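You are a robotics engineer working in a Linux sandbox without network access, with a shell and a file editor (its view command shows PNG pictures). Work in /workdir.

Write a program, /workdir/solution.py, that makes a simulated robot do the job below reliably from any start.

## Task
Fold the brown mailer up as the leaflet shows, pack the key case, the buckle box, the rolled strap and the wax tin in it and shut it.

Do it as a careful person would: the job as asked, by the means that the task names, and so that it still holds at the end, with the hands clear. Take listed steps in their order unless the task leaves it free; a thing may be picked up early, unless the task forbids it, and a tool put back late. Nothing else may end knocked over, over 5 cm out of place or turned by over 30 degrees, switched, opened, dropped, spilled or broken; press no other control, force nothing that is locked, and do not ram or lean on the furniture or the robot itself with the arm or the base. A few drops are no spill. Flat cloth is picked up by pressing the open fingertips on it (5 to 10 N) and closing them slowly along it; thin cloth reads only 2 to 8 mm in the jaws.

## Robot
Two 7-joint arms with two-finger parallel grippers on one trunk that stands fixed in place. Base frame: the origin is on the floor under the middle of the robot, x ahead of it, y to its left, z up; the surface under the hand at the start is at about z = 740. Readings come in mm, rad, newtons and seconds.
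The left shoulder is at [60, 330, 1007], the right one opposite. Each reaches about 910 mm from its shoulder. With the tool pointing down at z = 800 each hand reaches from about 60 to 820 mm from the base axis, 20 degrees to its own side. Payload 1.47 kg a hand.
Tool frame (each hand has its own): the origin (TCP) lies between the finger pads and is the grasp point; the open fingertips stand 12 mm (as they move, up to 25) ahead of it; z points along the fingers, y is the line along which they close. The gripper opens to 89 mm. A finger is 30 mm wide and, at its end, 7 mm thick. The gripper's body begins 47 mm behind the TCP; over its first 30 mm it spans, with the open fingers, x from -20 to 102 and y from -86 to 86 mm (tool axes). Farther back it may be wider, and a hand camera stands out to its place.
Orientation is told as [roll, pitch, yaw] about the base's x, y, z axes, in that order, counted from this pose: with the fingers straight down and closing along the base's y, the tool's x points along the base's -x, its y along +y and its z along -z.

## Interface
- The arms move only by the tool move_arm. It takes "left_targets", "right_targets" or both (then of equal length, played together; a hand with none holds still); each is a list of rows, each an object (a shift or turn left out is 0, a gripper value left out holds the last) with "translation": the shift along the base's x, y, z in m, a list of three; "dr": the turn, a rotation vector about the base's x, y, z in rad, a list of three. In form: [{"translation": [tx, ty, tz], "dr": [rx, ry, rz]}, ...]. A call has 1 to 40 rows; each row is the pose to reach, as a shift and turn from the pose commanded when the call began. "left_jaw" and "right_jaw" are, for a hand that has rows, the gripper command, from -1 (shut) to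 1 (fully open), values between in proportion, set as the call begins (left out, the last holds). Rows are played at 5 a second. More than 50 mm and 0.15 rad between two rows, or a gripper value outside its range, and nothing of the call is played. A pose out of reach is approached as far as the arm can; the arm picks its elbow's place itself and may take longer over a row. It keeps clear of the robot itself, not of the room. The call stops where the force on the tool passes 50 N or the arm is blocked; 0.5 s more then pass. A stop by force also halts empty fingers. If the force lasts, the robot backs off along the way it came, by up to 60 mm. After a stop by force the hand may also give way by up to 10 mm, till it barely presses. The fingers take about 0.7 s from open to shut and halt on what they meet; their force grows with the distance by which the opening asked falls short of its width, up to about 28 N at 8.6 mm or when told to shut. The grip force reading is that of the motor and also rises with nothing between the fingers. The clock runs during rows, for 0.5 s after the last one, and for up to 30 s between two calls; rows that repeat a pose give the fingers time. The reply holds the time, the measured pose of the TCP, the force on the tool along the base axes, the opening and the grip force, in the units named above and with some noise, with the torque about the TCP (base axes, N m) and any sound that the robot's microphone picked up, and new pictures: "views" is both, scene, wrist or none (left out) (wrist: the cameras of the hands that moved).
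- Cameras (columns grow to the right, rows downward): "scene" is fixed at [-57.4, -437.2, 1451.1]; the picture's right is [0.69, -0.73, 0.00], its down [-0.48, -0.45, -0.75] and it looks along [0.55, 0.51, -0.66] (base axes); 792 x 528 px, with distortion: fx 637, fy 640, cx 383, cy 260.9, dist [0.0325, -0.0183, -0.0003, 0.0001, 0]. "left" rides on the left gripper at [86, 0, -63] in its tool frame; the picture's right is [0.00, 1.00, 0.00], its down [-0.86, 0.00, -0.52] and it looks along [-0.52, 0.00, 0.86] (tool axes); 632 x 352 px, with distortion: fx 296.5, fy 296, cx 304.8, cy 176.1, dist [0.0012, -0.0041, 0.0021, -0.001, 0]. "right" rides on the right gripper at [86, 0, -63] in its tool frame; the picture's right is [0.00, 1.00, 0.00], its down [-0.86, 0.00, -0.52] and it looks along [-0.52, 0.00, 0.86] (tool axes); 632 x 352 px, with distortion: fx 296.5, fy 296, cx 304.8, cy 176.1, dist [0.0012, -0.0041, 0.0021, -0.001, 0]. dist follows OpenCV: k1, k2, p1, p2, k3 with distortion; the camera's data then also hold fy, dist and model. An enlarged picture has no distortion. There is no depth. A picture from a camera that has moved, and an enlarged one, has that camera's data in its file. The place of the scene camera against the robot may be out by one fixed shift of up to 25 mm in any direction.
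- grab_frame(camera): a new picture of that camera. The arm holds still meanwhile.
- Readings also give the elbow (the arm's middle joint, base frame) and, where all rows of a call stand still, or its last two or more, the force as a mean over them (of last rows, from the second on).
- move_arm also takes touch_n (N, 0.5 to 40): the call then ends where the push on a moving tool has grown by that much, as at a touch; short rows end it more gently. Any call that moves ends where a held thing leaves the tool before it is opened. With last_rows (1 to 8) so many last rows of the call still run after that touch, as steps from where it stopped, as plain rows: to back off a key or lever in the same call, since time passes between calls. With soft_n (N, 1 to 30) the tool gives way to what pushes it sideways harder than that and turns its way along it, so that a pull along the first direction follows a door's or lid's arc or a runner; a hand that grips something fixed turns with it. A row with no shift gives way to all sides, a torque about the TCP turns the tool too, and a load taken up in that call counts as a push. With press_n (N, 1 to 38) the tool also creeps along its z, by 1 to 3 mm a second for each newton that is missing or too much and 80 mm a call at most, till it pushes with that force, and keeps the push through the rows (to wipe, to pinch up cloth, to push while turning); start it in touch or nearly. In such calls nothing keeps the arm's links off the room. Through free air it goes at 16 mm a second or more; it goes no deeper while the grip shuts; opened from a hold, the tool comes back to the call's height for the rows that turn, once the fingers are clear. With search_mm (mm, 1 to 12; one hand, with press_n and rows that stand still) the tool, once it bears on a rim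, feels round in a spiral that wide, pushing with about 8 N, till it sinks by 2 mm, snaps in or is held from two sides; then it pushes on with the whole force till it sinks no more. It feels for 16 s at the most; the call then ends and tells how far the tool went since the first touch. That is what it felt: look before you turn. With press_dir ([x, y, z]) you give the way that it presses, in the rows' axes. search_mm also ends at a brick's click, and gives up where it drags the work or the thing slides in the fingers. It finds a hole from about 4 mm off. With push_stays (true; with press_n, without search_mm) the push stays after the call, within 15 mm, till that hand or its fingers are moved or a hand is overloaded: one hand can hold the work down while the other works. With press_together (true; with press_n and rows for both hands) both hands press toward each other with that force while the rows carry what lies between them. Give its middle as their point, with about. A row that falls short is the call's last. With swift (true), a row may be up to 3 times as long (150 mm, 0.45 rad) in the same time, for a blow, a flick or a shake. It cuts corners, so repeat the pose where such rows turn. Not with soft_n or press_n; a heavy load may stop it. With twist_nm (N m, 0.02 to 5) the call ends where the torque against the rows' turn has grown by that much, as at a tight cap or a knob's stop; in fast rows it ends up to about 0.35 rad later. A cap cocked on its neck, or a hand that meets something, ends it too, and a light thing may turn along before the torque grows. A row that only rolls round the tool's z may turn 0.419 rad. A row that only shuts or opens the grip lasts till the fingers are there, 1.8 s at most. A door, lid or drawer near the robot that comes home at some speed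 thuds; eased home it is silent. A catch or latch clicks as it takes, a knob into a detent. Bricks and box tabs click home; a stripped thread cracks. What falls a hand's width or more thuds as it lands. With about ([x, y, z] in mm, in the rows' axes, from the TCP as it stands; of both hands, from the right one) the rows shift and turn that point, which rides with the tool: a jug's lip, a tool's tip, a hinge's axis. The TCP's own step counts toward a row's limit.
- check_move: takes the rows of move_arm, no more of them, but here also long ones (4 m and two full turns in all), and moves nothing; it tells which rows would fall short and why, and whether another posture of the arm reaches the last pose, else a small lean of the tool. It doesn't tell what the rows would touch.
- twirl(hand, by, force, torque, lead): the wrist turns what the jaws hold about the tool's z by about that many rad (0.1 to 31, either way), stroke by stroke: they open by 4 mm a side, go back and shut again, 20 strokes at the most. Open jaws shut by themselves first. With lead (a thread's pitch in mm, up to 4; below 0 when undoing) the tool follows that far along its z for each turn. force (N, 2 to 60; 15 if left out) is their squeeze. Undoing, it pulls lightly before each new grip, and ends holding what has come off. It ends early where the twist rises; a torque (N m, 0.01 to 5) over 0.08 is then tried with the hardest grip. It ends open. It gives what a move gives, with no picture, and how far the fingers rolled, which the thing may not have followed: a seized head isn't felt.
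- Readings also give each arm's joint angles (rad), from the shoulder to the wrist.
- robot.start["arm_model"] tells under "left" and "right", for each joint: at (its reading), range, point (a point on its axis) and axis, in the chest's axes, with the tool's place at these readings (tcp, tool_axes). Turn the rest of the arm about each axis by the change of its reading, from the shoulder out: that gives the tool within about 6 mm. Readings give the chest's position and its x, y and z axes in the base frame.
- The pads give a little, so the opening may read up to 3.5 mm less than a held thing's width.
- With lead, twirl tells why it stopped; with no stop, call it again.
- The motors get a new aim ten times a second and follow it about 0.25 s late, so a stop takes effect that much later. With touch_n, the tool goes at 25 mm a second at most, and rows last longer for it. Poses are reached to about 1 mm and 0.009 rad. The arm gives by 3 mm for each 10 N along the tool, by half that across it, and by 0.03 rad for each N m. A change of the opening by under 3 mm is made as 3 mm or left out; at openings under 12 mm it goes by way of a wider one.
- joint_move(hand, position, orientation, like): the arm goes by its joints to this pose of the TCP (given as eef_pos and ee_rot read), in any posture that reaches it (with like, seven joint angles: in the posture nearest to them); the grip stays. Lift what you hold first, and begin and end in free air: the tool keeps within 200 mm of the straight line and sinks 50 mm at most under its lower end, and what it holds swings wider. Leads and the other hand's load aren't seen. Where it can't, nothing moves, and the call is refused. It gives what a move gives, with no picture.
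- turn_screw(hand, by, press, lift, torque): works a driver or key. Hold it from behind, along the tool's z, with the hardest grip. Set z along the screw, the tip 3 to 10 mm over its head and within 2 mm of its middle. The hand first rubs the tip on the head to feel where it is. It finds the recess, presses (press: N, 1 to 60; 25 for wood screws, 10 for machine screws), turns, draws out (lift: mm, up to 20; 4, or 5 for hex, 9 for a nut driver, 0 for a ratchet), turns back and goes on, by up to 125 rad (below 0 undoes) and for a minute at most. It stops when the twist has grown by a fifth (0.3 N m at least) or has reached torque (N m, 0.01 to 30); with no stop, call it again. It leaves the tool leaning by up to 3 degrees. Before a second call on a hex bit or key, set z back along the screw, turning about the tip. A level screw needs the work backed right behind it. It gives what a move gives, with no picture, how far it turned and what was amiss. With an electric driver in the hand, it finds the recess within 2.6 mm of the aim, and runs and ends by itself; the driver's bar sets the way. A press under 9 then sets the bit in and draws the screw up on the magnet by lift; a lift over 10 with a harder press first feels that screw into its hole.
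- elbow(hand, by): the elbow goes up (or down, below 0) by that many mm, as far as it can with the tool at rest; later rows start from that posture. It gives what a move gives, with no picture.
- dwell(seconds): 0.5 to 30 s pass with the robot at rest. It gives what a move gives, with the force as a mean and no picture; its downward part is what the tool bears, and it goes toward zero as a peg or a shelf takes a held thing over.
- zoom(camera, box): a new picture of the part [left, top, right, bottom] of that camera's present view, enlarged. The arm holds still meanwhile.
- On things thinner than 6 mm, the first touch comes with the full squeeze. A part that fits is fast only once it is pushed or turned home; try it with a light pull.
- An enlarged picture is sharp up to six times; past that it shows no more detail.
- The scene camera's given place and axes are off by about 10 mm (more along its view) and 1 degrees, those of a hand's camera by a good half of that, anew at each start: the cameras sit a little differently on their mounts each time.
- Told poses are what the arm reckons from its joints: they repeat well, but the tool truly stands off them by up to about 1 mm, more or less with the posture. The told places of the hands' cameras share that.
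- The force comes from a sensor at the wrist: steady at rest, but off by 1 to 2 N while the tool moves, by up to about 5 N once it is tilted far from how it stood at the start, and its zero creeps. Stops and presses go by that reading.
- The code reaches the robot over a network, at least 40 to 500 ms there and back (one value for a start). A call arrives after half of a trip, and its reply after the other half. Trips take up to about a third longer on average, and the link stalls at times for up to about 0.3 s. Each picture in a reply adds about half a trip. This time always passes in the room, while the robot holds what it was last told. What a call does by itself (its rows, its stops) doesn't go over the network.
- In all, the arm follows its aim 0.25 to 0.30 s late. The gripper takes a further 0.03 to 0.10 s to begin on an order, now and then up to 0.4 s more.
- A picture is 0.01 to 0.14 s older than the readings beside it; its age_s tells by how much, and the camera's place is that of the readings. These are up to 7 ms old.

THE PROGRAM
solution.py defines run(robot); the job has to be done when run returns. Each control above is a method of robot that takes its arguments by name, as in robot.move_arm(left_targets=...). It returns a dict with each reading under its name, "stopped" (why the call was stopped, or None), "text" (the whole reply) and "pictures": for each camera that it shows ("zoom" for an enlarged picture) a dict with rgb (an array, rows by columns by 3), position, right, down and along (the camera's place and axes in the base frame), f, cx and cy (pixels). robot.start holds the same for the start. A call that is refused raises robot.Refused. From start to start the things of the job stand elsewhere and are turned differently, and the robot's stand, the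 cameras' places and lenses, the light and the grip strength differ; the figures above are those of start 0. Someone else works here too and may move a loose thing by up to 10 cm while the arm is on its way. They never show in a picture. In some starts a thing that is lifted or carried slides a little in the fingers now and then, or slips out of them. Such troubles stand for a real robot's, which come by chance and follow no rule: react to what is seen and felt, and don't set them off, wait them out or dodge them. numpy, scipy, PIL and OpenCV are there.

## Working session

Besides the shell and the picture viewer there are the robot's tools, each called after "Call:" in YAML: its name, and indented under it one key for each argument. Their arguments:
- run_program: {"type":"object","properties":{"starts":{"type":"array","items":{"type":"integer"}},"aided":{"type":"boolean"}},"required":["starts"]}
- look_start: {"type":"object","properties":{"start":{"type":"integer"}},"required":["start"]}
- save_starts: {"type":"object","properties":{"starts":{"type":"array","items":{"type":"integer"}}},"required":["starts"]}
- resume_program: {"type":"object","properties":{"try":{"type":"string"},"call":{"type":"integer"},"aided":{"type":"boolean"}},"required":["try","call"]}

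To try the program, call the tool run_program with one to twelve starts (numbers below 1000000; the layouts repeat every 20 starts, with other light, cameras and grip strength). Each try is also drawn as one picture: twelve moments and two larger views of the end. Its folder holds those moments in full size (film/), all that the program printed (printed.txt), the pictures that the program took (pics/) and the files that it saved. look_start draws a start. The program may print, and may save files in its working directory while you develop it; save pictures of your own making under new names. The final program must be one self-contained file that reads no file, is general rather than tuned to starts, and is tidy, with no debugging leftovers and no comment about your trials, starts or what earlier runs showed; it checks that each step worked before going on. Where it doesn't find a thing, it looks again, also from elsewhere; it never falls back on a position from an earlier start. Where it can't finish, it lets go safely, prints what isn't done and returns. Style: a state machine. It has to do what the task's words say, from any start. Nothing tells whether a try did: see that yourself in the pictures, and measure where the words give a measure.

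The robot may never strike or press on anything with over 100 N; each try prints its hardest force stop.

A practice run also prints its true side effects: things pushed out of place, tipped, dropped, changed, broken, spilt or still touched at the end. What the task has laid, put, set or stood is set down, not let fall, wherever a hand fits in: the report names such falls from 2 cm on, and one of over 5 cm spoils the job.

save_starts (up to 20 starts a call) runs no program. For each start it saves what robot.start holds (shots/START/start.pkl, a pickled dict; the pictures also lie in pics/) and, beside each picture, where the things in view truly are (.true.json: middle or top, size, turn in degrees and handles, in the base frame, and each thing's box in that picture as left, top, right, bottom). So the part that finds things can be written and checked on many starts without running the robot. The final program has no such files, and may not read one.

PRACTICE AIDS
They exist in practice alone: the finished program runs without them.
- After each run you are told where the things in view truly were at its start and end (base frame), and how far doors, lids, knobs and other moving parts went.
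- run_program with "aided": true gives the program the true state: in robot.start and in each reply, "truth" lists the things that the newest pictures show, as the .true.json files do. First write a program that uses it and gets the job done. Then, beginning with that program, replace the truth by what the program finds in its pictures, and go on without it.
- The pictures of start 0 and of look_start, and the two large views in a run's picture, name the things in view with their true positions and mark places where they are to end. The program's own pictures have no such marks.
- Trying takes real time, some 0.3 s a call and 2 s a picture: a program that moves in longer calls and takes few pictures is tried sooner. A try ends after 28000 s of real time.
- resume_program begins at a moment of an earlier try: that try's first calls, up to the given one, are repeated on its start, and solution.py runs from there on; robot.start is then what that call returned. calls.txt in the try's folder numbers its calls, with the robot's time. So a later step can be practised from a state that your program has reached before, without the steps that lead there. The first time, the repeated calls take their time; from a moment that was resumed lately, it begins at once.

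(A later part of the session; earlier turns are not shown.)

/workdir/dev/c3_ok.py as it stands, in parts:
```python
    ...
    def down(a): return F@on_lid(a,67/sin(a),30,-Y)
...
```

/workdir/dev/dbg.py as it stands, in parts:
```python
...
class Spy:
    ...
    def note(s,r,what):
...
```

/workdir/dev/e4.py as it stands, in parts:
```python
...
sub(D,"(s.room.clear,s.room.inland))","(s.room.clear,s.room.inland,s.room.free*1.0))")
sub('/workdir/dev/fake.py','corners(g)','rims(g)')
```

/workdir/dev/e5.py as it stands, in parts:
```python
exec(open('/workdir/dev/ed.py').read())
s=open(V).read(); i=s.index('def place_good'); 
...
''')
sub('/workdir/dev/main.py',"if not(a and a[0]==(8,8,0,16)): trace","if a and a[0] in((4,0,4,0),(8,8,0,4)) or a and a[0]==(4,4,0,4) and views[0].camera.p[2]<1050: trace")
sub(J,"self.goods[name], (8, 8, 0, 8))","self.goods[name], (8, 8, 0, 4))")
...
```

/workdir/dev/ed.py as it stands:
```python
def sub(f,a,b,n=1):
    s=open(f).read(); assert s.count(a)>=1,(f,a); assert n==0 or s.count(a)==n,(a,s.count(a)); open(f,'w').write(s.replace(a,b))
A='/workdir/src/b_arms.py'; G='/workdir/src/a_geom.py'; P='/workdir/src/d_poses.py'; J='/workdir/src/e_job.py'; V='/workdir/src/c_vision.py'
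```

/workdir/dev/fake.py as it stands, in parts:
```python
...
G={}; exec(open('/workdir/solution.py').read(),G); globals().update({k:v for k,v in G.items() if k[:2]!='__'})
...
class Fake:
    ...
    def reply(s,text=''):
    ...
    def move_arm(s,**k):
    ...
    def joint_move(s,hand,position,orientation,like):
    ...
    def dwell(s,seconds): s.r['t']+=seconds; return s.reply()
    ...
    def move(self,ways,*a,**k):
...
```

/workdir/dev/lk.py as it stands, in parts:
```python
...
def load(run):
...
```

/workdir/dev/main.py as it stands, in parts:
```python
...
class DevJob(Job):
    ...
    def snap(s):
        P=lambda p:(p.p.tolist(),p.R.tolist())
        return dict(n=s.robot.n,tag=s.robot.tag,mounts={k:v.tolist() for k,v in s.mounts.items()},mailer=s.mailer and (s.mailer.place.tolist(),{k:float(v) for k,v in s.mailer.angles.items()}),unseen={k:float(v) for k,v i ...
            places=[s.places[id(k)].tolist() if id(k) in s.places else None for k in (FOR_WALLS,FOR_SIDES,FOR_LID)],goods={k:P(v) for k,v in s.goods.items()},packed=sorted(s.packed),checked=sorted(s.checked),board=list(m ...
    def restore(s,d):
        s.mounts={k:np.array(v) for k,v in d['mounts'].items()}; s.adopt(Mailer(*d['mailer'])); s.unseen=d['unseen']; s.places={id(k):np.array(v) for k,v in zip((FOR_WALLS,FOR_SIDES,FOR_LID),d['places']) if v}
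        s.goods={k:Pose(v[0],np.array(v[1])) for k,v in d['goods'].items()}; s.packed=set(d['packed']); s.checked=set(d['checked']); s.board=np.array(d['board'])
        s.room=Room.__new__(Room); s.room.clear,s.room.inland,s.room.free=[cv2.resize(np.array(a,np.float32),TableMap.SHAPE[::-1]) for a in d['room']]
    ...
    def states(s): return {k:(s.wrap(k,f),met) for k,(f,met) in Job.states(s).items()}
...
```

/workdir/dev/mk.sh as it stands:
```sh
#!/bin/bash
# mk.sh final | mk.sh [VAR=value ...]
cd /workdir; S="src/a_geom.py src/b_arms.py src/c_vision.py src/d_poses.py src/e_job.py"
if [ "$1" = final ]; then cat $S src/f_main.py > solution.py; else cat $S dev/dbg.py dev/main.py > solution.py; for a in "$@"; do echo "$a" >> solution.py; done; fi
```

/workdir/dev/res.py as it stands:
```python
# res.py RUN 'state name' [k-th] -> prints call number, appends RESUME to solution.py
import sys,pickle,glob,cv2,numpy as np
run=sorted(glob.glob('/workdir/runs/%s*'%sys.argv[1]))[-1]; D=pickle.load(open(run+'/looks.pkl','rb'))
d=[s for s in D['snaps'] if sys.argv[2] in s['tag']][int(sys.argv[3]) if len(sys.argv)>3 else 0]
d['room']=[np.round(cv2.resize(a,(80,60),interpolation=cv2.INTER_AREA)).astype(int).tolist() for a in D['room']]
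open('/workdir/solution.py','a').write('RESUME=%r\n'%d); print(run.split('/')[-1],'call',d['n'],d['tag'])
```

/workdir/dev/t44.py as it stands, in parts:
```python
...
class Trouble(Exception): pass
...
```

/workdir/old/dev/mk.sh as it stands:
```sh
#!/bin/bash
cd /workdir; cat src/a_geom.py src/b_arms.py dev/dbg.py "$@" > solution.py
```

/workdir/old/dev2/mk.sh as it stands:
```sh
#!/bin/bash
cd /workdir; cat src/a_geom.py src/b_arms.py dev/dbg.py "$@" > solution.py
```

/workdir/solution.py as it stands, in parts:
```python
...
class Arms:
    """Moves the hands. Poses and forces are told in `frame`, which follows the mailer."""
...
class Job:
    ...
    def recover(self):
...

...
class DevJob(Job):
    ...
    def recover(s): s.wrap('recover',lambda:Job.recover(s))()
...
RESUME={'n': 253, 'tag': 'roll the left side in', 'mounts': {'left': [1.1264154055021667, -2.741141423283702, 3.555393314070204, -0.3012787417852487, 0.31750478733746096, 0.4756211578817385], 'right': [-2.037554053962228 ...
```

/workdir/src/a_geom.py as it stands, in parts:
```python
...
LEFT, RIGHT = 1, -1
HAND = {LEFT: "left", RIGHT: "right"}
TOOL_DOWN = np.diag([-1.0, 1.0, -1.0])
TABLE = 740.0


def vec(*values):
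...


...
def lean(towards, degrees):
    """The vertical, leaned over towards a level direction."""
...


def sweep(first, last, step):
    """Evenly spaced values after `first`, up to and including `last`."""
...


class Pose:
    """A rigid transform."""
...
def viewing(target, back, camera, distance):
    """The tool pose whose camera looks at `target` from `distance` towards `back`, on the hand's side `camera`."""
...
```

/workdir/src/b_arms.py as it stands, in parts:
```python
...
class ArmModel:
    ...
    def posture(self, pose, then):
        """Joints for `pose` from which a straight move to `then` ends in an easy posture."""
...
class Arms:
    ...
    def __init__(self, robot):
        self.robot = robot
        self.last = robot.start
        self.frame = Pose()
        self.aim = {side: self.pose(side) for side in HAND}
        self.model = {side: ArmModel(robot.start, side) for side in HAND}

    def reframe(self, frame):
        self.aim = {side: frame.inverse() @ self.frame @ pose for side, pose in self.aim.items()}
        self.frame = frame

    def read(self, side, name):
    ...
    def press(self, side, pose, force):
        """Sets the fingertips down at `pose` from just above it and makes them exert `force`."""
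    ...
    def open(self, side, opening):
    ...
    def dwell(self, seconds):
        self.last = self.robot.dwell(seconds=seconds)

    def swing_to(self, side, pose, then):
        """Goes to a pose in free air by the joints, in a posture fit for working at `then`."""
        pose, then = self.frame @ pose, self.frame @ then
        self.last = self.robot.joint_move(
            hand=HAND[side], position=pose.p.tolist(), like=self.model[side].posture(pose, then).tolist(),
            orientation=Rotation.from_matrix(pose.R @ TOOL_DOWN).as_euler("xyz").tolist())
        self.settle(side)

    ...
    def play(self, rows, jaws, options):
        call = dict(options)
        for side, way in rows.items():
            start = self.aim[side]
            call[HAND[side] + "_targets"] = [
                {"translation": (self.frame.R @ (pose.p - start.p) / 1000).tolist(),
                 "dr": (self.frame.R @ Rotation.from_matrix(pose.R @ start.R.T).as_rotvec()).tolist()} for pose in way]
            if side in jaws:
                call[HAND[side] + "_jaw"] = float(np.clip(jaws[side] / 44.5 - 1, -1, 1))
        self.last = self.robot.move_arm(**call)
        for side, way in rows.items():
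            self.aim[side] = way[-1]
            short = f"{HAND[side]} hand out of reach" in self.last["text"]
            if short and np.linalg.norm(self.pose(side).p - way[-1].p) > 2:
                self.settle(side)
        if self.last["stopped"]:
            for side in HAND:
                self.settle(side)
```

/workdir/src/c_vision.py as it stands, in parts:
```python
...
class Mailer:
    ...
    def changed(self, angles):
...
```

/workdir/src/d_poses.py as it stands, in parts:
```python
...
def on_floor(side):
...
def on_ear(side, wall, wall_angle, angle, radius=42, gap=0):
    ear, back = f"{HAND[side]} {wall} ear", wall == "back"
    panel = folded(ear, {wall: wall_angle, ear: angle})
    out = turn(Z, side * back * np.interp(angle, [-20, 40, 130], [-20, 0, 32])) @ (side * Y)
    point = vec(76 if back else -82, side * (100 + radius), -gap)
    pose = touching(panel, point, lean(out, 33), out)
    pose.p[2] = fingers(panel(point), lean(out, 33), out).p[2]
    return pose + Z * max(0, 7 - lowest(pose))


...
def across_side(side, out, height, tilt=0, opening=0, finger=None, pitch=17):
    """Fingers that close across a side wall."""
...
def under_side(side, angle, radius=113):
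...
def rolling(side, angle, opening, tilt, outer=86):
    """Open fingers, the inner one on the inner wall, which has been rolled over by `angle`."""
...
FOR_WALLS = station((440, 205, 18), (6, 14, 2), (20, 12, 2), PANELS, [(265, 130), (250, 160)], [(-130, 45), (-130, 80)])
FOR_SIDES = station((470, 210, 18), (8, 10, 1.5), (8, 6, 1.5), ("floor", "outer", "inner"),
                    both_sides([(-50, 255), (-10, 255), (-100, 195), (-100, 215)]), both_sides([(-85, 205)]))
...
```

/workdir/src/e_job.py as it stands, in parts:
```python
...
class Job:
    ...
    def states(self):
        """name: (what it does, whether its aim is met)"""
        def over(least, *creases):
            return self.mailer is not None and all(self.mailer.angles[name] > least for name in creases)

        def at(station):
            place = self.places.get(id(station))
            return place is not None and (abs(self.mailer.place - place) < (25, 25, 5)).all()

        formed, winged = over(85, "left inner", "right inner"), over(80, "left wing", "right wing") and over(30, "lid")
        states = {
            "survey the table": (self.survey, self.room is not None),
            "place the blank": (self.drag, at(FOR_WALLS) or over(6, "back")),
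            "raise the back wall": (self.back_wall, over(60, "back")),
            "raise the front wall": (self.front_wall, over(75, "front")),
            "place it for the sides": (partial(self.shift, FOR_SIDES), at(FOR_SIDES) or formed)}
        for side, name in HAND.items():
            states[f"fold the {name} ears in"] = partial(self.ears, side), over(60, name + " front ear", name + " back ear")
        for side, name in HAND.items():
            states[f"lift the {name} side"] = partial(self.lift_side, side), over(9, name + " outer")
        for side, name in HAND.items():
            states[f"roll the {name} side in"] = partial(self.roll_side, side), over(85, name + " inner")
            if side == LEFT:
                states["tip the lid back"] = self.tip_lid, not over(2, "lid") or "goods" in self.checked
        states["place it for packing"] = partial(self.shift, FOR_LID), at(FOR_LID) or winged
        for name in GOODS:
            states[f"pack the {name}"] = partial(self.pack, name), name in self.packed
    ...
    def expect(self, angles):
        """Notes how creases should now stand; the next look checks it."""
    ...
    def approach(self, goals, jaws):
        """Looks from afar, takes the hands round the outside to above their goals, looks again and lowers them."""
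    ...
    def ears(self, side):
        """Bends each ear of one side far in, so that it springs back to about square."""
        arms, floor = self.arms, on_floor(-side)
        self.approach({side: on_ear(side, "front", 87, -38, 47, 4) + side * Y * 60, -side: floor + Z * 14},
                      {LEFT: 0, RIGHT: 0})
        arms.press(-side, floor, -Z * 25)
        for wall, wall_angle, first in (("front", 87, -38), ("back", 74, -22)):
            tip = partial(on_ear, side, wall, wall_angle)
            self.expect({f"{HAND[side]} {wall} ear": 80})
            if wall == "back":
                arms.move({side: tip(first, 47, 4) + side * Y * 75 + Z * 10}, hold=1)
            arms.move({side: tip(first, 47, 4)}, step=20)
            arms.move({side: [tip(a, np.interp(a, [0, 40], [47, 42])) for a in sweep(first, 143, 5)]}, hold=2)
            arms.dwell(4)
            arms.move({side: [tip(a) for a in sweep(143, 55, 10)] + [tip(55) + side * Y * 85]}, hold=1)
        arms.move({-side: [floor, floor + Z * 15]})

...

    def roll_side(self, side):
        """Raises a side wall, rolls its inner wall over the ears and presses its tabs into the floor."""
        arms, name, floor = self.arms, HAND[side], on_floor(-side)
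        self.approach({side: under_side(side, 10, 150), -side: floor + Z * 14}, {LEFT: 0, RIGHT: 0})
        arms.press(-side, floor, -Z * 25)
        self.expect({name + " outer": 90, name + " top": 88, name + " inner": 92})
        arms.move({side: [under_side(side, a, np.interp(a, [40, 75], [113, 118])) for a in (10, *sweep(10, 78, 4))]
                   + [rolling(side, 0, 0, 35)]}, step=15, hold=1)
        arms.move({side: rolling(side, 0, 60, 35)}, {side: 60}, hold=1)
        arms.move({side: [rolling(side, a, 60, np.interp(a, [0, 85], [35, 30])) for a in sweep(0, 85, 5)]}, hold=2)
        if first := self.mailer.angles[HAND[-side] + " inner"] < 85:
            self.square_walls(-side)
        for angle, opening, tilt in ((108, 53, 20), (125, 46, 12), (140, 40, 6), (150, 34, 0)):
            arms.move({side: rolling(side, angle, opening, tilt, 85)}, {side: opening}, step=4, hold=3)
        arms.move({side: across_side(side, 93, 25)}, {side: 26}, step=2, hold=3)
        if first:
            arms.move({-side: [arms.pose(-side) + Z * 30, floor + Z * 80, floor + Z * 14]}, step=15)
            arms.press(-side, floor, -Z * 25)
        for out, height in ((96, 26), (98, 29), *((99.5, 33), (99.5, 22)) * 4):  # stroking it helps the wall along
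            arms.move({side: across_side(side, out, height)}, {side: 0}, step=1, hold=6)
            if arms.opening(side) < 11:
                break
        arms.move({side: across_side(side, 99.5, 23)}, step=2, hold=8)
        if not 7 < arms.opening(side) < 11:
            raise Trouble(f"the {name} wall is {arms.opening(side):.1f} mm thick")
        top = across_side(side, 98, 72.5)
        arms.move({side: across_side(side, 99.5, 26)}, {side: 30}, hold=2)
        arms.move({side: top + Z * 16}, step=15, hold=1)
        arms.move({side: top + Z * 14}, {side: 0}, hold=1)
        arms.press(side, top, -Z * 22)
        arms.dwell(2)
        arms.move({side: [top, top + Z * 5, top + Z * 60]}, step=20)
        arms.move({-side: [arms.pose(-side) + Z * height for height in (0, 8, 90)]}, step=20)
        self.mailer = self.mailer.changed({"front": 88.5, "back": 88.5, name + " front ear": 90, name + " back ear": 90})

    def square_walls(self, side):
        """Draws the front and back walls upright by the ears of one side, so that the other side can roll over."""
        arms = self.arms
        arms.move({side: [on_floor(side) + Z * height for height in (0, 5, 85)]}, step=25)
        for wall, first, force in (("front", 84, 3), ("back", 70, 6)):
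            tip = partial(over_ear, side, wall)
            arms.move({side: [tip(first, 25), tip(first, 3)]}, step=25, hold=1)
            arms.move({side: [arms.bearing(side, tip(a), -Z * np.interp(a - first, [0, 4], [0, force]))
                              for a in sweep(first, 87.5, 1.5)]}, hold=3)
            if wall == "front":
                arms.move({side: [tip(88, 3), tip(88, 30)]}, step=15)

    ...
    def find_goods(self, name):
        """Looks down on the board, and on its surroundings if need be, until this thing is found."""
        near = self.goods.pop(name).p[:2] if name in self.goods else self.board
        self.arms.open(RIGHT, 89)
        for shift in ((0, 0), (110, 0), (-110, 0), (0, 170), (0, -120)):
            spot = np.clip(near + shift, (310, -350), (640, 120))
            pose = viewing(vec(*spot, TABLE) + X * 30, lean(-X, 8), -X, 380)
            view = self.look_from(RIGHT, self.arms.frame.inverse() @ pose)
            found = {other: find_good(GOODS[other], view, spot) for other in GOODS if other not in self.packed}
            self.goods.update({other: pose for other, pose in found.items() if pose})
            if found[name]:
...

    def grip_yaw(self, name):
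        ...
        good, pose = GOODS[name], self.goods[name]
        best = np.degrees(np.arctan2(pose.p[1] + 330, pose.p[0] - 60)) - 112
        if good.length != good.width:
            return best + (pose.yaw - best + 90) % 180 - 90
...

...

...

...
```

```bash
cd /workdir; cat > /tmp/e.py <<'E'
exec(open('/workdir/dev/ed.py').read())
sub(P,'np.interp(angle, [-20, 40, 130], [-20, 0, 32])','np.interp(angle, [40, 130], [0, 32])')
sub(P,'(8, 10, 1.5), (8, 6, 1.5)','(8, 10, 1.5), (6, 10, 1.2)')
sub(J,'''        for wall, wall_angle, first in (("front", 87, -38), ("back", 74, -22)):
            tip = partial(on_ear, side, wall, wall_angle)
            self.expect({f"{HAND[side]} {wall} ear": 80})
            if wall == "back":
                arms.move({side: tip(first, 47, 4) + side * Y * 75 + Z * 10}, hold=1)
            arms.move({side: tip(first, 47, 4)}, step=20)
            arms.move({side: [tip(a, np.interp(a, [0, 40], [47, 42])) for a in sweep(first, 143, 5)]}, hold=2)
''','''        for wall, wall_angle, start in (("front", 87, (-38, 47, 4)), ("back", 74, (-15, 52, 14))):
            tip = partial(on_ear, side, wall, wall_angle)
            self.expect({f"{HAND[side]} {wall} ear": 80})
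            if wall == "back":
                arms.move({side: tip(*start) + side * Y * 75 + Z * 10}, hold=1)
            arms.move({side: tip(*start)}, step=20)
            arms.move({side: [tip(a, np.interp(a, [0, 40], [47, 42])) for a in sweep(start[0], 143, 5)]}, step=9, hold=2)
''')
sub(J,'''            pose = viewing(vec(*spot, TABLE) + X * 30, lean(-X, 8), -X, 380)
''','''            slant = np.interp(np.linalg.norm(spot - SHOULDER), [430, 730], [8, 34])  # keeps far spots within reach
            pose = viewing(vec(*spot, TABLE) + X * 30, lean(-X, slant), -X, 380)
''')
sub(J,'''        best = np.degrees(np.arctan2(pose.p[1] + 330, pose.p[0] - 60)) - 112
''','''        best = np.degrees(np.arctan2(*(pose.p[:2] - SHOULDER)[::-1])) - 112
''')
sub(G,'''TABLE = 740.0
''','''TABLE = 740.0
SHOULDER = np.array([60.0, -330.0])  # the right one, from above
''')
sub(A,'''        self.frame = Pose()
        self.aim =''','''        self.frame = Pose()
        self.clicks = 0
        self.aim =''')
sub(A,'''        self.last = self.robot.move_arm(**call)
''','''        self.note(self.robot.move_arm(**call))
''')
sub(A,'''        self.last = self.robot.dwell(seconds=seconds)
''','''        self.note(self.robot.dwell(seconds=seconds))
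''')
sub(A,'''        self.last = self.robot.joint_move(
            hand=HAND[side], position=pose.p.tolist(), like=self.model[side].posture(pose, then).tolist(),
            orientation=Rotation.from_matrix(pose.R @ TOOL_DOWN).as_euler("xyz").tolist())
''','''        self.note(self.robot.joint_move(
            hand=HAND[side], position=pose.p.tolist(), like=self.model[side].posture(pose, then).tolist(),
            orientation=Rotation.from_matrix(pose.R @ TOOL_DOWN).as_euler("xyz").tolist()))
''')
sub(A,'''    def reframe(self, frame):''','''    def note(self, reply):
        self.last = reply
        self.clicks += str(reply.get("heard")).count("click")

    def reframe(self, frame):''')
E
python3 /tmp/e.py; python3 - <<'E'
import pickle
log=pickle.load(open('/workdir/runs/069_start99/log.pkl','rb'))
print([(e['n'],e['heard']) for e in log if 'heard' in e])
E
```

```text
[(293, 'click, click'), (348, 'click, click')]
```

```bash
cd /workdir; cat > /tmp/e.py <<'E'
exec(open('/workdir/dev/ed.py').read())
sub(J,'''        for side, name in HAND.items():
            states[f"roll the {name} side in"] = partial(self.roll_side, side), over(85, name + " inner")
''','''        for (side, name), tabs in zip(HAND.items(), (2, 4)):
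            states[f"roll the {name} side in"] = partial(self.roll_side, side), self.arms.clicks >= tabs
''')
sub(J,'''        formed, winged = over(85, "left inner", "right inner"), over(80, "left wing", "right wing") and over(30, "lid")
''','''        formed, winged = self.arms.clicks >= 4, over(80, "left wing", "right wing") and over(30, "lid")
''')
s=open(J).read()
a=s.index('    def roll_side(self, side):'); b=s.index('    def square_walls(self, side):')
s=s[:a]+'''    def roll_side(self, side):
        """Raises a side wall, rolls its inner wall over the ears and presses its two tabs into the floor."""
        arms, name, floor = self.arms, HAND[side], on_floor(-side)
        half_rolled, astride = self.mailer.angles[name + " outer"] > 35, rolling(side, 85, 60, 40)
        start, opening = (astride + side * Y * 110, 60) if half_rolled else (under_side(side, 10, 150), 0)
        self.approach({side: start, -side: floor + Z * 14}, {side: opening, -side: 0})
        arms.press(-side, floor, -Z * 25)
        self.expect({name + " outer": 90, name + " top": 88, name + " inner": 92})
        if half_rolled:
            arms.move({side: [astride, rolling(side, 85, 60, 30)]}, step=6, hold=2)
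        else:
            arms.move({side: [under_side(side, a, np.interp(a, [40, 75], [113, 118])) for a in (10, *sweep(10, 78, 4))]
                       + [rolling(side, 0, 0, 35)]}, step=15, hold=1)
            arms.move({side: rolling(side, 0, 60, 35)}, {side: 60}, hold=1)
            arms.move({side: [rolling(side, a, 60, np.interp(a, [0, 85], [35, 30])) for a in sweep(0, 85, 5)]}, hold=2)
        if side == LEFT:
            self.square_walls(RIGHT)
        for angle, opening, tilt in ((108, 53, 20), (125, 46, 12), (140, 40, 6), (150, 34, 0)):
            arms.move({side: rolling(side, angle, opening, tilt, 85)}, {side: opening}, step=4, hold=3)
        arms.move({side: across_side(side, 93, 25)}, {side: 26}, step=2, hold=3)
        if side == LEFT:
            arms.move({RIGHT: [arms.pose(RIGHT) + Z * 30, floor + Z * 80, floor + Z * 14]}, step=15)
            arms.press(RIGHT, floor, -Z * 25)
        self.lock_side(side)
        arms.move({-side: [floor + Z * height for height in (0, 8, 90)]}, step=20)
        self.mailer = self.mailer.changed({"front": 88.5, "back": 88.5, name + " front ear": 90, name + " back ear": 90})

    def lock_side(self, side):
        """Pinches a rolled side flat, stroking it to help the inner wall along, and presses it down."""
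        arms, top = self.arms, across_side(side, 98, 72.5)
        for out, height in ((96, 26), (98, 29), *((99.5, 33), (99.5, 22)) * 4):
            arms.move({side: across_side(side, out, height)}, {side: 0}, step=1, hold=6)
            if arms.opening(side) < 11:
                break
        arms.move({side: across_side(side, 99.5, 23)}, step=2, hold=8)
        if not 7 < arms.opening(side) < 11:
            raise Trouble(f"the {HAND[side]} wall is {arms.opening(side):.1f} mm thick")
        arms.move({side: across_side(side, 99.5, 26)}, {side: 30}, hold=2)
        arms.move({side: top + Z * 16}, step=15, hold=1)
        arms.move({side: top + Z * 14}, {side: 0}, hold=1)
        arms.press(side, top, -Z * 22)
        arms.dwell(2)
        arms.move({side: [top, top + Z * 5, top + Z * 60]}, step=20)

'''+s[b:]
open(J,'w').write(s)
M='/workdir/dev/main.py'
sub(M,"board=list(map(float,s.board)))","board=list(map(float,s.board)),clicks=s.arms.clicks)")
sub(M,"s.board=np.array(d['board'])","s.board=np.array(d['board']); s.arms.clicks=d.get('clicks',2*sum(s.mailer.angles[k+' inner']>85 for k in HAND.values()))")
E
python3 /tmp/e.py; grep -n "heard\|click" dev/fake.py; sed -n 1,200p dev/fake.py
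```

```text
import sys,pickle,json,glob,os
G={}; exec(open('/workdir/solution.py').read(),G); globals().update({k:v for k,v in G.items() if k[:2]!='__'})
COL={'key case':(220,125,85),'buckle box':(220,220,215),'rolled strap':(205,55,78),'wax tin':(55,140,85)}
class Fake:
    class Refused(Exception): pass
    def __init__(s,n):
        s.start=pickle.load(open(f'/workdir/shots/{n}/start.pkl','rb')); D={}
        for f in glob.glob(f'/workdir/shots/{n}/pics/*.true.json'):
            for t in json.load(open(f))['things']: D[t['name']]=t
        s.D=D; s.r=dict(s.start); s.pic=s.r.pop('pictures'); b=D['brown mailer']; s.blank=Mailer((*b['centre'][:2],b['yaw']+90),dict.fromkeys(PANELS,0.))
        s.goods={k:level_pose(*D[k]['centre'][:2],749,D[k]['yaw']) if k in D else level_pose(420+90*i,-300,749,0) for i,k in enumerate(GOODS)}
        s.m={h:ArmModel(s.start,h) for h in HAND}; s.q={h:np.array(s.r[HAND[h]+'_joint angles']) for h in HAND}
        s.cmd={h:tool_pose(s.r,h) for h in HAND}; s.trace=[]; s.snaps=[]
    def reply(s,text=''):
        for h in HAND:
            n=HAND[h]; s.r[n+'_eef_pos']=s.cmd[h].p.tolist(); s.r[n+'_ee_rot']=Rotation.from_matrix(s.cmd[h].R@TOOL_DOWN).as_euler('xyz').tolist(); s.r[n+'_joint angles']=s.q[h].tolist()
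        s.r['text']=text; return dict(s.r)
    def ik(s,h,goal):
        m=s.m[h]; q=s.q[h]
        for i in range(25):
            t,J=m.forward(q); e=np.append((goal.p-t.p)/300,Rotation.from_matrix(goal.R@t.R.T).as_rotvec())
            if np.linalg.norm(e)<1e-3: break
            d=J.T@np.linalg.solve(J@J.T+1e-3*np.eye(6),e); q=np.clip(q+d*min(1,.2/np.abs(d).max()),m.range[:,0],m.range[:,1])
        s.q[h]=q; return 300*np.linalg.norm(e)
    def move_arm(s,**k):
        text=''; P={h:[s.cmd[h]] for h in HAND}; spy=G['SPY']; j=spy.job
        for h in HAND:
            rows=k.get(HAND[h]+'_targets')
            if not rows: continue
            assert len(rows)<=40; p0=s.cmd[h]; prev=p0; n=len(rows)
            if HAND[h]+'_jaw' in k:
                w=(k[HAND[h]+'_jaw']+1)*44.5
                if w==0: w=GOODS[spy.tag[9:]].width if spy.tag[:4]=='pack' else 9.5 if spy.tag[:4]=='roll' and HAND[h] in spy.tag and s.cmd[h].p[2]<810 else 3 if spy.tag[:8] in('place it','fold the','lift the') and 'ears' not in spy.tag else 0
                s.r[HAND[h]+'_gripper_width']=w
            for i,r in enumerate(rows):
                g=Pose(p0.p+1000*np.array(r['translation']),Rotation.from_rotvec(r['dr']).as_matrix()@p0.R)
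                assert np.linalg.norm(g.p-prev.p)<=50 and Rotation.from_matrix(g.R@prev.R.T).magnitude()<=.15,(i,g.p-prev.p,Rotation.from_matrix(g.R@prev.R.T).magnitude()); prev=g
                P[h].append(g); e=s.ik(h,g); s.trace.append((h,s.q[h].copy(),spy.tag,g))
                if e>3 and not text: text=f"{HAND[h]} arm out of reach row {i} by {e:.0f} q={np.round(s.q[h],2).tolist()}"
            s.cmd[h]=prev
        s.r['t']+=n*.2+.7
        F=j.arms.frame.inverse()
        for i in range(1,n+1): s.snaps.append((spy.n,spy.tag,i,dict(j.mailer.angles) if j.mailer else {},dict(j.unseen),[(F@P[h][min(i,len(P[h])-1)],s.r[HAND[h]+'_gripper_width']) for h in HAND]))
        return s.reply(text)
    def joint_move(s,hand,position,orientation,like):
        h=LEFT if hand=='left' else RIGHT; q0=s.q[h]; s.q[h]=np.array(like); s.cmd[h]=Pose(position,Rotation.from_euler('xyz',orientation).as_matrix()@TOOL_DOWN); e=s.ik(h,s.cmd[h]); s.r['t']+=1.5+np.abs(q0-s.q[h]).max()
        s.trace.append((h,s.q[h].copy(),G['SPY'].tag,s.cmd[h]))
        return s.reply(f'{hand} arm out of reach {e:.0f}' if e>3 else '')
    def dwell(s,seconds): s.r['t']+=seconds; return s.reply()
    def grab_frame(s,camera):
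        p=dict(s.pic[camera]); j=G['SPY'].job; s.r['t']+=.3
        if camera!='scene':
            T=s.cmd[LEFT if camera=='left' else RIGHT]; A=T.R@turn(Y,-31.2)
            p.update(position=T(vec(86,0,-63)),right=A[:,1],down=-A[:,0],along=A[:,2])
            v=View(camera,p); im=np.zeros_like(p['rgb']); im[:]=(66,94,78)
            if 'spares board' in s.D:
                b=s.D['spares board']; im[v.cover([v.project(level_pose(*b['centre'][:2],749,b['yaw'])([(90,95,0),(-90,95,0),(-90,-95,0),(90,-95,0)]))])>0]=(185,156,114)
            im[(j.mailer or s.blank).cover(v)>0]=(170,143,107)
            for k,g in GOODS.items():
                T=j.goods[k] if k in j.packed else s.cmd[RIGHT]@on_good(g).inverse() if j.held==k else s.goods[k]
                im[v.cover([cv2.convexHull(v.project(T(rims(g))).astype(np.float32))[:,0]])>0]=COL[k]
            p['rgb']=im
        return dict(pictures={camera:p})
def patch():
    def bearing(self,side,pose,force): p=Pose(pose.p,pose.R); p.force=force; return p
    Arms.bearing=bearing; mv=Arms.move
    def move(self,ways,*a,**k):
        self.ff=getattr(self,'ff',{})
        for h,w in ways.items(): self.ff[h]=-getattr(w[-1] if isinstance(w,list) else w,'force',np.zeros(3))
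        mv(self,ways,*a,**k)
    Arms.move=move; Arms.force=lambda self,h:self.ff.get(h,np.zeros(3))
    Arms.press=lambda self,h,pose,force:self.move({h:[pose+Z*12,pose+Z*3,pose]},hold=12)
if __name__=='__main__':
    d='/workdir/fake/'+sys.argv[1]; os.makedirs(d,exist_ok=True); os.chdir(d); open('trace.txt','w'); patch()
    f=Fake(int(sys.argv[1])); G['run'](f)
    pickle.dump([(n,t,i,a,u,[((T.p,T.R),w) for T,w in H]) for n,t,i,a,u,H in f.snaps],open('snaps.pkl','wb'))
    for h in HAND:
        Q=np.array([q for k,q,*_ in f.trace if k==h]); print(HAND[h],'min',np.round(Q.min(0),1).tolist(),'max',np.round(Q.max(0),1).tolist())
```

```bash
cd /workdir; python3 - <<'E'
exec(open('/workdir/dev/ed.py').read())
sub('/workdir/dev/fake.py',"    Arms.press=lambda self,h,pose,force:self.move({h:[pose+Z*12,pose+Z*3,pose]},hold=12)","    def press(self,h,pose,force): self.move({h:[pose+Z*12,pose+Z*3,pose]},hold=12); self.clicks+=2*(G['SPY'].tag[:4]=='roll' and pose.p[2]>70)\n    Arms.press=press")
E
dev/mk.sh "STOP='tip the lid back'"; python3 dev/res.py 069_start87 'roll the left'; cat > dev/x60.py <<'E'
RESUME['n']=280
_restore=DevJob.restore
def restore(s,d):
    _restore(s,d); s.expect({"left outer": 90, "left top": 88, "left inner": 92}); s.recover()
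DevJob.restore=restore
E
cat dev/x60.py >> solution.py
```

```text
069_start87 call 253 roll the left side in
```

Call:
resume_program:
  try: "070_start87"
  call: 280
  aided: true

```text
start 87: the program ran to its end; ended at 687 s after 53 calls; force stops 0; side effects: none; picture: runs/071_start87/film.png
truly, at the start (base frame, mm): brown mailer middle [381.0, 316.0, 741.0], turned -76.0 degrees; key case middle [564.0, -195.0, 758.0], turned -159.0 degrees; brown mailer inside top [385.0, 317.0, 743.0], turned -76.0 degrees; buckle box middle [533.0, -109.0, 759.0], turned -159.0 degrees; rolled strap middle [442.0, -143.0, 759.0], turned -159.0 degrees; wax tin middle [470.0, -231.0, 758.0], turned -159.0 degrees; brown mailer back wall middle [474.0, 338.0, 741.0], turned to -0.0 degrees (shut 90.0, open 0.0); brown mailer lid middle [565.0, 361.0, 741.0], turned to 0.0 degrees (shut 90.0, open 0.0); spares board middle [505.0, -162.0, 744.0], turned -159.0 degrees; brown mailer right back ear middle [503.0, 213.0, 741.0], turned to 0.0 degrees (shut 90.0, open 0.0); brown mailer right lid wing middle [593.0, 249.0, 741.0], turned to 0.0 degrees (shut 90.0, open 0.0); brown mailer left back ear middle [442.0, 463.0, 741.0], turned to 0.0 degrees (shut 90.0, open 0.0); brown mailer right outer wall middle [413.0, 185.0, 741.0], turned to 0.0 degrees (shut 90.0, open 0.0); brown mailer left lid wing middle [539.0, 473.0, 741.0], turned to 0.0 degrees (shut 90.0, open 0.0); brown mailer tuck flap middle [653.0, 382.0, 741.0], turned to -0.0 degrees (shut 90.0, open 0.0); brown mailer right wall top middle [421.0, 151.0, 741.0], turned to 0.0 degrees (shut 90.0, open 0.0)
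truly, at the end (base frame, mm): brown mailer middle [461.0, 209.0, 741.0], turned -69.0 degrees; key case middle [564.0, -195.0, 758.0], turned -159.0 degrees; brown mailer inside top [465.0, 211.0, 743.0], turned -69.0 degrees; buckle box middle [533.0, -109.0, 759.0], turned -159.0 degrees; rolled strap middle [442.0, -143.0, 759.0], turned -159.0 degrees; wax tin middle [470.0, -231.0, 758.0], turned -159.0 degrees; brown mailer lid middle [523.0, 233.0, 867.0], turned to 3.2 degrees (shut 90.0, open 0.0); brown mailer right lid wing middle [564.0, 125.0, 868.0], turned to 0.0 degrees (shut 90.0, open 0.0); brown mailer left wall top middle [425.0, 303.0, 805.0], turned to 88.2 degrees (shut 90.0, open 0.0); brown mailer right front ear middle [465.0, 97.0, 773.0], turned to 77.2 degrees (shut 90.0, open 0.0); brown mailer left lid wing middle [481.0, 341.0, 868.0], turned to 1.1 degrees (shut 90.0, open 0.0); brown mailer right back ear middle [534.0, 124.0, 773.0], turned to 77.7 degrees (shut 90.0, open 0.0); brown mailer front wall middle [400.0, 186.0, 773.0], turned to 88.0 degrees (shut 90.0, open 0.0); brown mailer left front ear middle [391.0, 290.0, 773.0], turned to 89.5 degrees (shut 90.0, open 0.0); brown mailer back wall middle [522.0, 233.0, 773.0], turned to 87.6 degrees (shut 90.0, open 0.0); brown mailer left inner wall middle [427.0, 299.0, 774.0], turned to 91.1 degrees (shut 90.0, open 0.0)
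truly, parts that move: brown mailer back wall turns from 90 (shut) to 0 (open) degrees: -0 at the start, -0 to 87.6 on the way, 87.6 at the end; brown mailer lid turns from 90 (shut) to 0 (open) degrees: 0 at the start, 0 to 3.7 on the way, 3.2 at the end; brown mailer right back ear turns from 90 (shut) to 0 (open) degrees: 0 at the start, 0 to 80.5 on the way, 77.7 at the end; brown mailer right lid wing turns from 90 (shut) to 0 (open) degrees: 0 at the start, 0 to 0 on the way, 0 at the end; brown mailer left back ear turns from 90 (shut) to 0 (open) degrees: 0 at the start, 0 to 99 on the way, 89.6 at the end; brown mailer right outer wall turns from 90 (shut) to 0 (open) degrees: 0 at the start, 0 to 17.7 on the way, 15.2 at the end; brown mailer left lid wing turns from 90 (shut) to 0 (open) degrees: 0 at the start, 0 to 1.2 on the way, 1.1 at the end; brown mailer tuck flap turns from 90 (shut) to 0 (open) degrees: -0 at the start, -0 to -0 on the way, -0 at the end
end tip the lid back call 333 t 687 shorts []
```

```bash
cd /workdir; cat runs/071_start87/trace.txt | cut -c1-220
```

```text
280 t590 L[0 0 3]w46 R[-1 -0 3]w0 (467,212,-0) 19/0 LFE=90 LT=76 LI=50 LO=89 RBE=79 RFE=79 RO=18 LBE=90
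== recover at call 280 t590
282 t592 L[-0 1 1]w46 R[0 -0 -0]w0 (461,209,-0) 21/0 LFE=87 LT=53 LI=33 LO=76 LBE=85
283 t593 L[-0 0 1]w46 R[0 0 -0]w0 (461,209,-0) 21/0 LFE=82 LT=40 LI=27 LO=51 lid=3
288 t603 L[-0 1 0]w46 R[0 -0 -0]w0 (461,209,-0) 21/0 LBE=81
   measure [460.9 210.2  21. ] misfit 0.002 3.5s err [-0.1  1.2  0. ] {'LT': (88, 40), 'LI': (92, 27), 'RFE': (83, 79)}
== roll the left side in at call 290 t604
   look [461.4 209.6  21. ] misfit 0.002 0.3s err [0.4 0.6 0. ] {'LT': (88, 40), 'LI': (92, 27), 'RFE': (84, 79)}
299 t620 L[0 1 0]w60 R[-0 0 -0]w0 (461,209,-0) 21/0 front=84 back=76
   look [460.9 210.2  21. ] misfit 0.000 0.5s err [-0.1  1.2  0. ] {'LT': (88, 40), 'LI': (92, 27), 'RFE': (85, 79)}
304 t626 L[-0 1 1]w60 R[-1 -1 20]w0 (461,209,-0) 21/0 
305 t627 L[-0 1 1]w60 R[1 0 25]w0 (461,209,-0) 21/0 
306 t633 L[-0 1 1]w60 R[1 0 25]w0 (461,209,-0) 21/0 LFE=89 LT=53 LI=33 LO=86 LBE=89 back=74
307 t635 L[0 1 1]w60 R[0 0 -0]w0 (461,208,-0) 21/0 
309 t639 L[-1 1 1]w60 R[1 0 3]w0 (461,208,-0) 21/0 front=86
310 t640 L[-0 1 1]w60 R[0 0 -0]w0 (462,208,-0) 21/0 
311 t642 L[-0 1 1]w60 R[0 0 -0]w0 (462,207,-0) 21/0 
312 t646 L[-1 1 1]w60 R[1 -0 4]w0 (462,207,-0) 21/0 RO=16 LBE=89
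313 t648 L[-0 1 2]w54 R[-0 -0 4]w0 (462,207,-0) 21/0 LT=68 LI=40 LO=89
314 t650 L[0 0 2]w46 R[-0 -0 4]w0 (462,207,-0) 21/0 LT=82 LI=45 LO=87
315 t651 L[1 -0 3]w40 R[-0 0 4]w0 (462,208,-0) 21/0 LT=91 LI=51
316 t653 L[0 -0 2]w34 R[-0 0 3]w0 (462,209,-0) 21/0 LT=98 LI=54
317 t655 L[0 2 4]w26 R[0 0 4]w0 (462,210,-0) 21/0 LI=60
318 t658 L[-0 1 2]w26 R[0 -0 0]w0 (462,209,-0) 21/0 back=87
319 t659 L[0 1 2]w26 R[0 0 -0]w0 (462,209,-0) 21/0 
320 t661 L[1 1 1]w26 R[-0 -0 20]w0 (462,209,-0) 21/0 
321 t662 L[1 1 1]w26 R[-1 -1 26]w0 (462,209,-0) 21/0 
322 t665 L[-1 -1 1]w22 R[-1 -1 26]w0 (462,209,-0) 21/0 LT=90 LI=74 back=85
323 t668 L[2 3 -2]w10 R[-1 -1 26]w0 (461,209,-0) 21/0 LT=70 LI=110
324 t671 L[-9 7 20]w10 R[-0 -1 26]w0 (461,209,-0) 21/0 LT=74 LI=106
325 t672 L[-0 1 1]w30 R[-1 -1 26]w0 (461,209,-0) 21/0 LT=77 LI=103
327 t676 L[-0 1 0]w0 R[-1 -1 26]w0 (461,209,-0) 21/0 
329 t678 L[-1 1 14]w0 R[-1 -1 26]w0 (461,209,-0) 21/0 LT=81 LI=99 back=87 heard: click, click
330 t680 L[0 0 23]w0 R[-0 -1 26]w0 (461,209,-0) 21/0 LT=88 LI=91
332 t685 L[-0 1 1]w0 R[-1 -1 26]w0 (461,209,-0) 21/0 
333 t687 L[-0 1 1]w0 R[0 -0 0]w0 (461,209,-0) 21/0 
== tip the lid back at call 333 t687
```

```bash
cd /workdir; dev/mk.sh GIVEUP=4; (OMP_NUM_THREADS=1 python3 dev/fake.py 9 2>&1 | tail -5 | cut -c1-400)
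```

```text
end check the box call 507 t 1016 shorts []
left min [-0.9, -1.1, -0.5, 1.3, -0.7, -0.0, -1.8] max [0.7, 0.9, 1.3, 3.1, 1.6, 1.7, 2.3]
right min [-0.1, -0.4, -1.2, 1.1, -0.9, -0.4, -2.9] max [1.9, 1.0, 0.5, 2.8, 1.4, 1.8, 2.6]
```

Call:
run_program:
  starts: [109,100,102,103,104,105,107,108,111,114,116,117]
  aided: true

```text
start 109: the program ran to its end; ended at 1094 s after 551 calls; force stops 0; side effects: none; picture: runs/072_start109/film.png
truly, at the start (base frame, mm): brown mailer middle [350.0, 283.0, 741.0], turned -58.0 degrees; key case middle [510.0, -146.0, 758.0], turned -135.0 degrees; brown mailer inside top [353.0, 285.0, 743.0], turned -58.0 degrees; buckle box middle [447.0, -79.0, 759.0], turned -135.0 degrees; rolled strap middle [378.0, -147.0, 759.0], turned -135.0 degrees; wax tin middle [439.0, -217.0, 758.0], turned -135.0 degrees; spares board middle [443.0, -139.0, 744.0], turned -135.0 degrees; brown mailer right outer wall middle [422.0, 169.0, 741.0], turned to 0.0 degrees (shut 90.0, open 0.0); brown mailer right wall top middle [441.0, 140.0, 741.0], turned to 0.0 degrees (shut 90.0, open 0.0); brown mailer right back ear middle [498.0, 225.0, 741.0], turned to 0.0 degrees (shut 90.0, open 0.0); brown mailer right inner wall middle [459.0, 111.0, 741.0], turned to 0.0 degrees (shut 90.0, open 0.0); brown mailer right front ear middle [339.0, 124.0, 741.0], turned to -0.0 degrees (shut 90.0, open 0.0); brown mailer back wall middle [431.0, 334.0, 741.0], turned to -0.0 degrees (shut 90.0, open 0.0); brown mailer front wall middle [269.0, 232.0, 741.0], turned to 0.0 degrees (shut 90.0, open 0.0); brown mailer right lid wing middle [573.0, 288.0, 741.0], turned to 0.0 degrees (shut 90.0, open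 0.0); brown mailer lid middle [510.0, 385.0, 741.0], turned to -0.0 degrees (shut 90.0, open 0.0)
truly, at the end (base frame, mm): brown mailer right wall top middle [529.0, 50.0, 805.0], turned to 87.9 degrees (shut 90.0, open 0.0); brown mailer left wall top middle [453.0, 235.0, 805.0], turned to 89.8 degrees (shut 90.0, open 0.0); brown mailer right lid wing middle [526.0, 57.0, 779.0], turned to 89.0 degrees (shut 90.0, open 0.0); brown mailer left lid wing middle [456.0, 228.0, 779.0], turned to 89.0 degrees (shut 90.0, open 0.0); brown mailer right outer wall middle [531.0, 47.0, 773.0], turned to 89.6 degrees (shut 90.0, open 0.0); brown mailer left outer wall middle [452.0, 238.0, 773.0], turned to 89.6 degrees (shut 90.0, open 0.0); brown mailer right inner wall middle [528.0, 53.0, 774.0], turned to 91.4 degrees (shut 90.0, open 0.0); brown mailer left inner wall middle [454.0, 232.0, 774.0], turned to 89.6 degrees (shut 90.0, open 0.0); brown mailer lid middle [491.0, 143.0, 802.0], turned to 90.6 degrees (shut 90.0, open 0.0); brown mailer tuck flap middle [434.0, 119.0, 772.0], turned to 89.0 degrees (shut 90.0, open 0.0); brown mailer front wall middle [432.0, 118.0, 773.0], turned to 89.1 degrees (shut 90.0, open 0.0); spares board middle [443.0, -139.0, 744.0], turned -135.0 degrees; brown mailer back wall middle [550.0, 167.0, 773.0], turned to 91.2 degrees (shut 90.0, open 0.0)
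truly, parts that move: brown mailer right outer wall turns from 90 (shut) to 0 (open) degrees: 0 at the start, 0 to 90.4 on the way, 89.6 at the end; brown mailer right wall top turns from 90 (shut) to 0 (open) degrees: 0 at the start, -0.7 to 99.4 on the way, 87.9 at the end; brown mailer right back ear turns from 90 (shut) to 0 (open) degrees: 0 at the start, -0.9 to 137.9 on the way, 89.6 at the end; brown mailer right inner wall turns from 90 (shut) to 0 (open) degrees: 0 at the start, -0.2 to 107.5 on the way, 91.4 at the end; brown mailer right front ear turns from 90 (shut) to 0 (open) degrees: -0 at the start, -36.1 to 138.1 on the way, 89.6 at the end; brown mailer back wall turns from 90 (shut) to 0 (open) degrees: -0 at the start, -0 to 100.5 on the way, 91.2 at the end; brown mailer front wall turns from 90 (shut) to 0 (open) degrees: 0 at the start, 0 to 150.3 on the way, 89.1 at the end; brown mailer right lid wing turns from 90 (shut) to 0 (open) degrees: 0 at the start, 0 to 99.9 on the way, 89 at the end
end check the box call 551 t 1094 shorts []

start 100: the program ran to its end; ended at 1106 s after 543 calls; force stops 0; side effects: none; picture: runs/072_start100/film.png
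truly, at the start (base frame, mm): brown mailer middle [453.0, 189.0, 741.0], turned -72.0 degrees; key case middle [448.0, -215.0, 758.0], turned -54.0 degrees; brown mailer inside top [456.0, 190.0, 743.0], turned -72.0 degrees; buckle box middle [373.0, -268.0, 759.0], turned -54.0 degrees; rolled strap middle [430.0, -346.0, 759.0], turned -54.0 degrees; wax tin middle [508.0, -297.0, 758.0], turned -54.0 degrees; spares board middle [432.0, -280.0, 744.0], turned -54.0 degrees; brown mailer front wall middle [362.0, 160.0, 741.0], turned to 0.0 degrees (shut 90.0, open 0.0); brown mailer right outer wall middle [494.0, 61.0, 741.0], turned to 0.0 degrees (shut 90.0, open 0.0); brown mailer right front ear middle [403.0, 38.0, 741.0], turned to -0.0 degrees (shut 90.0, open 0.0); brown mailer right wall top middle [505.0, 28.0, 741.0], turned to 0.0 degrees (shut 90.0, open 0.0); brown mailer back wall middle [544.0, 219.0, 741.0], turned to -0.0 degrees (shut 90.0, open 0.0); brown mailer right back ear middle [582.0, 96.0, 741.0], turned to 0.0 degrees (shut 90.0, open 0.0); brown mailer right inner wall middle [516.0, -5.0, 741.0], turned to 0.0 degrees (shut 90.0, open 0.0); brown mailer left outer wall middle [411.0, 318.0, 741.0], turned to 0.0 degrees (shut 90.0, open 0.0); brown mailer left front ear middle [323.0, 282.0, 741.0], turned to -0.0 degrees (shut 90.0, open 0.0)
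truly, at the end (base frame, mm): brown mailer right wall top middle [525.0, 51.0, 804.0], turned to 91.9 degrees (shut 90.0, open 0.0); brown mailer left wall top middle [447.0, 236.0, 805.0], turned to 90.2 degrees (shut 90.0, open 0.0); brown mailer right lid wing middle [522.0, 59.0, 779.0], turned to 89.0 degrees (shut 90.0, open 0.0); brown mailer left lid wing middle [450.0, 229.0, 779.0], turned to 89.0 degrees (shut 90.0, open 0.0); brown mailer right outer wall middle [526.0, 48.0, 773.0], turned to 89.6 degrees (shut 90.0, open 0.0); brown mailer left outer wall middle [446.0, 239.0, 773.0], turned to 89.6 degrees (shut 90.0, open 0.0); brown mailer right inner wall middle [524.0, 55.0, 773.0], turned to 87.5 degrees (shut 90.0, open 0.0); brown mailer left inner wall middle [449.0, 233.0, 773.0], turned to 89.2 degrees (shut 90.0, open 0.0); brown mailer lid middle [486.0, 144.0, 802.0], turned to 90.9 degrees (shut 90.0, open 0.0); brown mailer front wall middle [427.0, 119.0, 773.0], turned to 89.1 degrees (shut 90.0, open 0.0); brown mailer tuck flap middle [430.0, 120.0, 772.0], turned to 88.7 degrees (shut 90.0, open 0.0); brown mailer back wall middle [545.0, 168.0, 773.0], turned to 91.2 degrees (shut 90.0, open 0.0); spares board middle [432.0, -280.0, 744.0], turned -54.0 degrees; mailer leaflet middle [858.0, 157.0, 873.0], turned -107.0 degrees
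truly, parts that move: brown mailer front wall turns from 90 (shut) to 0 (open) degrees: 0 at the start, 0 to 149.5 on the way, 89.1 at the end; brown mailer right outer wall turns from 90 (shut) to 0 (open) degrees: 0 at the start, -0.1 to 90.4 on the way, 89.6 at the end; brown mailer right front ear turns from 90 (shut) to 0 (open) degrees: -0 at the start, -32.5 to 141.5 on the way, 89.6 at the end; brown mailer right wall top turns from 90 (shut) to 0 (open) degrees: 0 at the start, -0.7 to 99.6 on the way, 91.9 at the end; brown mailer back wall turns from 90 (shut) to 0 (open) degrees: -0 at the start, -0 to 99.6 on the way, 91.2 at the end; brown mailer right back ear turns from 90 (shut) to 0 (open) degrees: 0 at the start, -0.7 to 138.6 on the way, 89.6 at the end; brown mailer right inner wall turns from 90 (shut) to 0 (open) degrees: 0 at the start, -0.2 to 109.3 on the way, 87.5 at the end; brown mailer left outer wall turns from 90 (shut) to 0 (open) degrees: 0 at the start, -0.2 to 91.6 on the way, 89.6 at the end
end check the box call 543 t 1106 shorts []

start 102: the program ran to its end; ended at 1061 s after 554 calls; force stops 0; side effects: none; picture: runs/072_start102/film.png
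truly, at the start (base frame, mm): brown mailer middle [426.0, 134.0, 741.0], turned -71.0 degrees; key case middle [360.0, -353.0, 758.0], turned 126.0 degrees; brown mailer inside top [430.0, 136.0, 743.0], turned -71.0 degrees; buckle box middle [435.0, -300.0, 759.0], turned 126.0 degrees; rolled strap middle [378.0, -222.0, 759.0], turned 126.0 degrees; wax tin middle [300.0, -272.0, 758.0], turned 126.0 degrees; brown mailer right back ear middle [558.0, 44.0, 741.0], turned to 0.0 degrees (shut 90.0, open 0.0); spares board middle [376.0, -288.0, 744.0], turned 126.0 degrees; brown mailer right outer wall middle [471.0, 7.0, 741.0], turned to 0.0 degrees (shut 90.0, open 0.0); brown mailer back wall middle [516.0, 166.0, 741.0], turned to -0.0 degrees (shut 90.0, open 0.0); brown mailer right wall top middle [483.0, -26.0, 741.0], turned to 0.0 degrees (shut 90.0, open 0.0); brown mailer right inner wall middle [494.0, -58.0, 741.0], turned to 0.0 degrees (shut 90.0, open 0.0); brown mailer right lid wing middle [645.0, 89.0, 741.0], turned to 0.0 degrees (shut 90.0, open 0.0); brown mailer lid middle [605.0, 197.0, 741.0], turned to 0.0 degrees (shut 90.0, open 0.0); brown mailer right front ear middle [380.0, -18.0, 741.0], turned to -0.0 degrees (shut 90.0, open 0.0); brown mailer front wall middle [336.0, 103.0, 741.0], turned to 0.0 degrees (shut 90.0, open 0.0)
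truly, at the end (base frame, mm): brown mailer right wall top middle [530.0, 52.0, 805.0], turned to 90.0 degrees (shut 90.0, open 0.0); brown mailer left wall top middle [454.0, 238.0, 805.0], turned to 88.6 degrees (shut 90.0, open 0.0); brown mailer right lid wing middle [527.0, 59.0, 779.0], turned to 89.0 degrees (shut 90.0, open 0.0); brown mailer left lid wing middle [457.0, 231.0, 779.0], turned to 89.0 degrees (shut 90.0, open 0.0); brown mailer right outer wall middle [531.0, 49.0, 773.0], turned to 89.6 degrees (shut 90.0, open 0.0); brown mailer left outer wall middle [453.0, 241.0, 773.0], turned to 89.6 degrees (shut 90.0, open 0.0); brown mailer right inner wall middle [528.0, 56.0, 773.0], turned to 89.4 degrees (shut 90.0, open 0.0); brown mailer left inner wall middle [456.0, 234.0, 774.0], turned to 90.7 degrees (shut 90.0, open 0.0); brown mailer lid middle [492.0, 145.0, 802.0], turned to 90.7 degrees (shut 90.0, open 0.0); brown mailer front wall middle [432.0, 121.0, 773.0], turned to 89.2 degrees (shut 90.0, open 0.0); brown mailer tuck flap middle [435.0, 122.0, 772.0], turned to 88.9 degrees (shut 90.0, open 0.0); brown mailer back wall middle [551.0, 169.0, 773.0], turned to 91.2 degrees (shut 90.0, open 0.0); mailer leaflet middle [864.0, 25.0, 873.0], turned -101.0 degrees; spares board middle [376.0, -288.0, 744.0], turned 126.0 degrees
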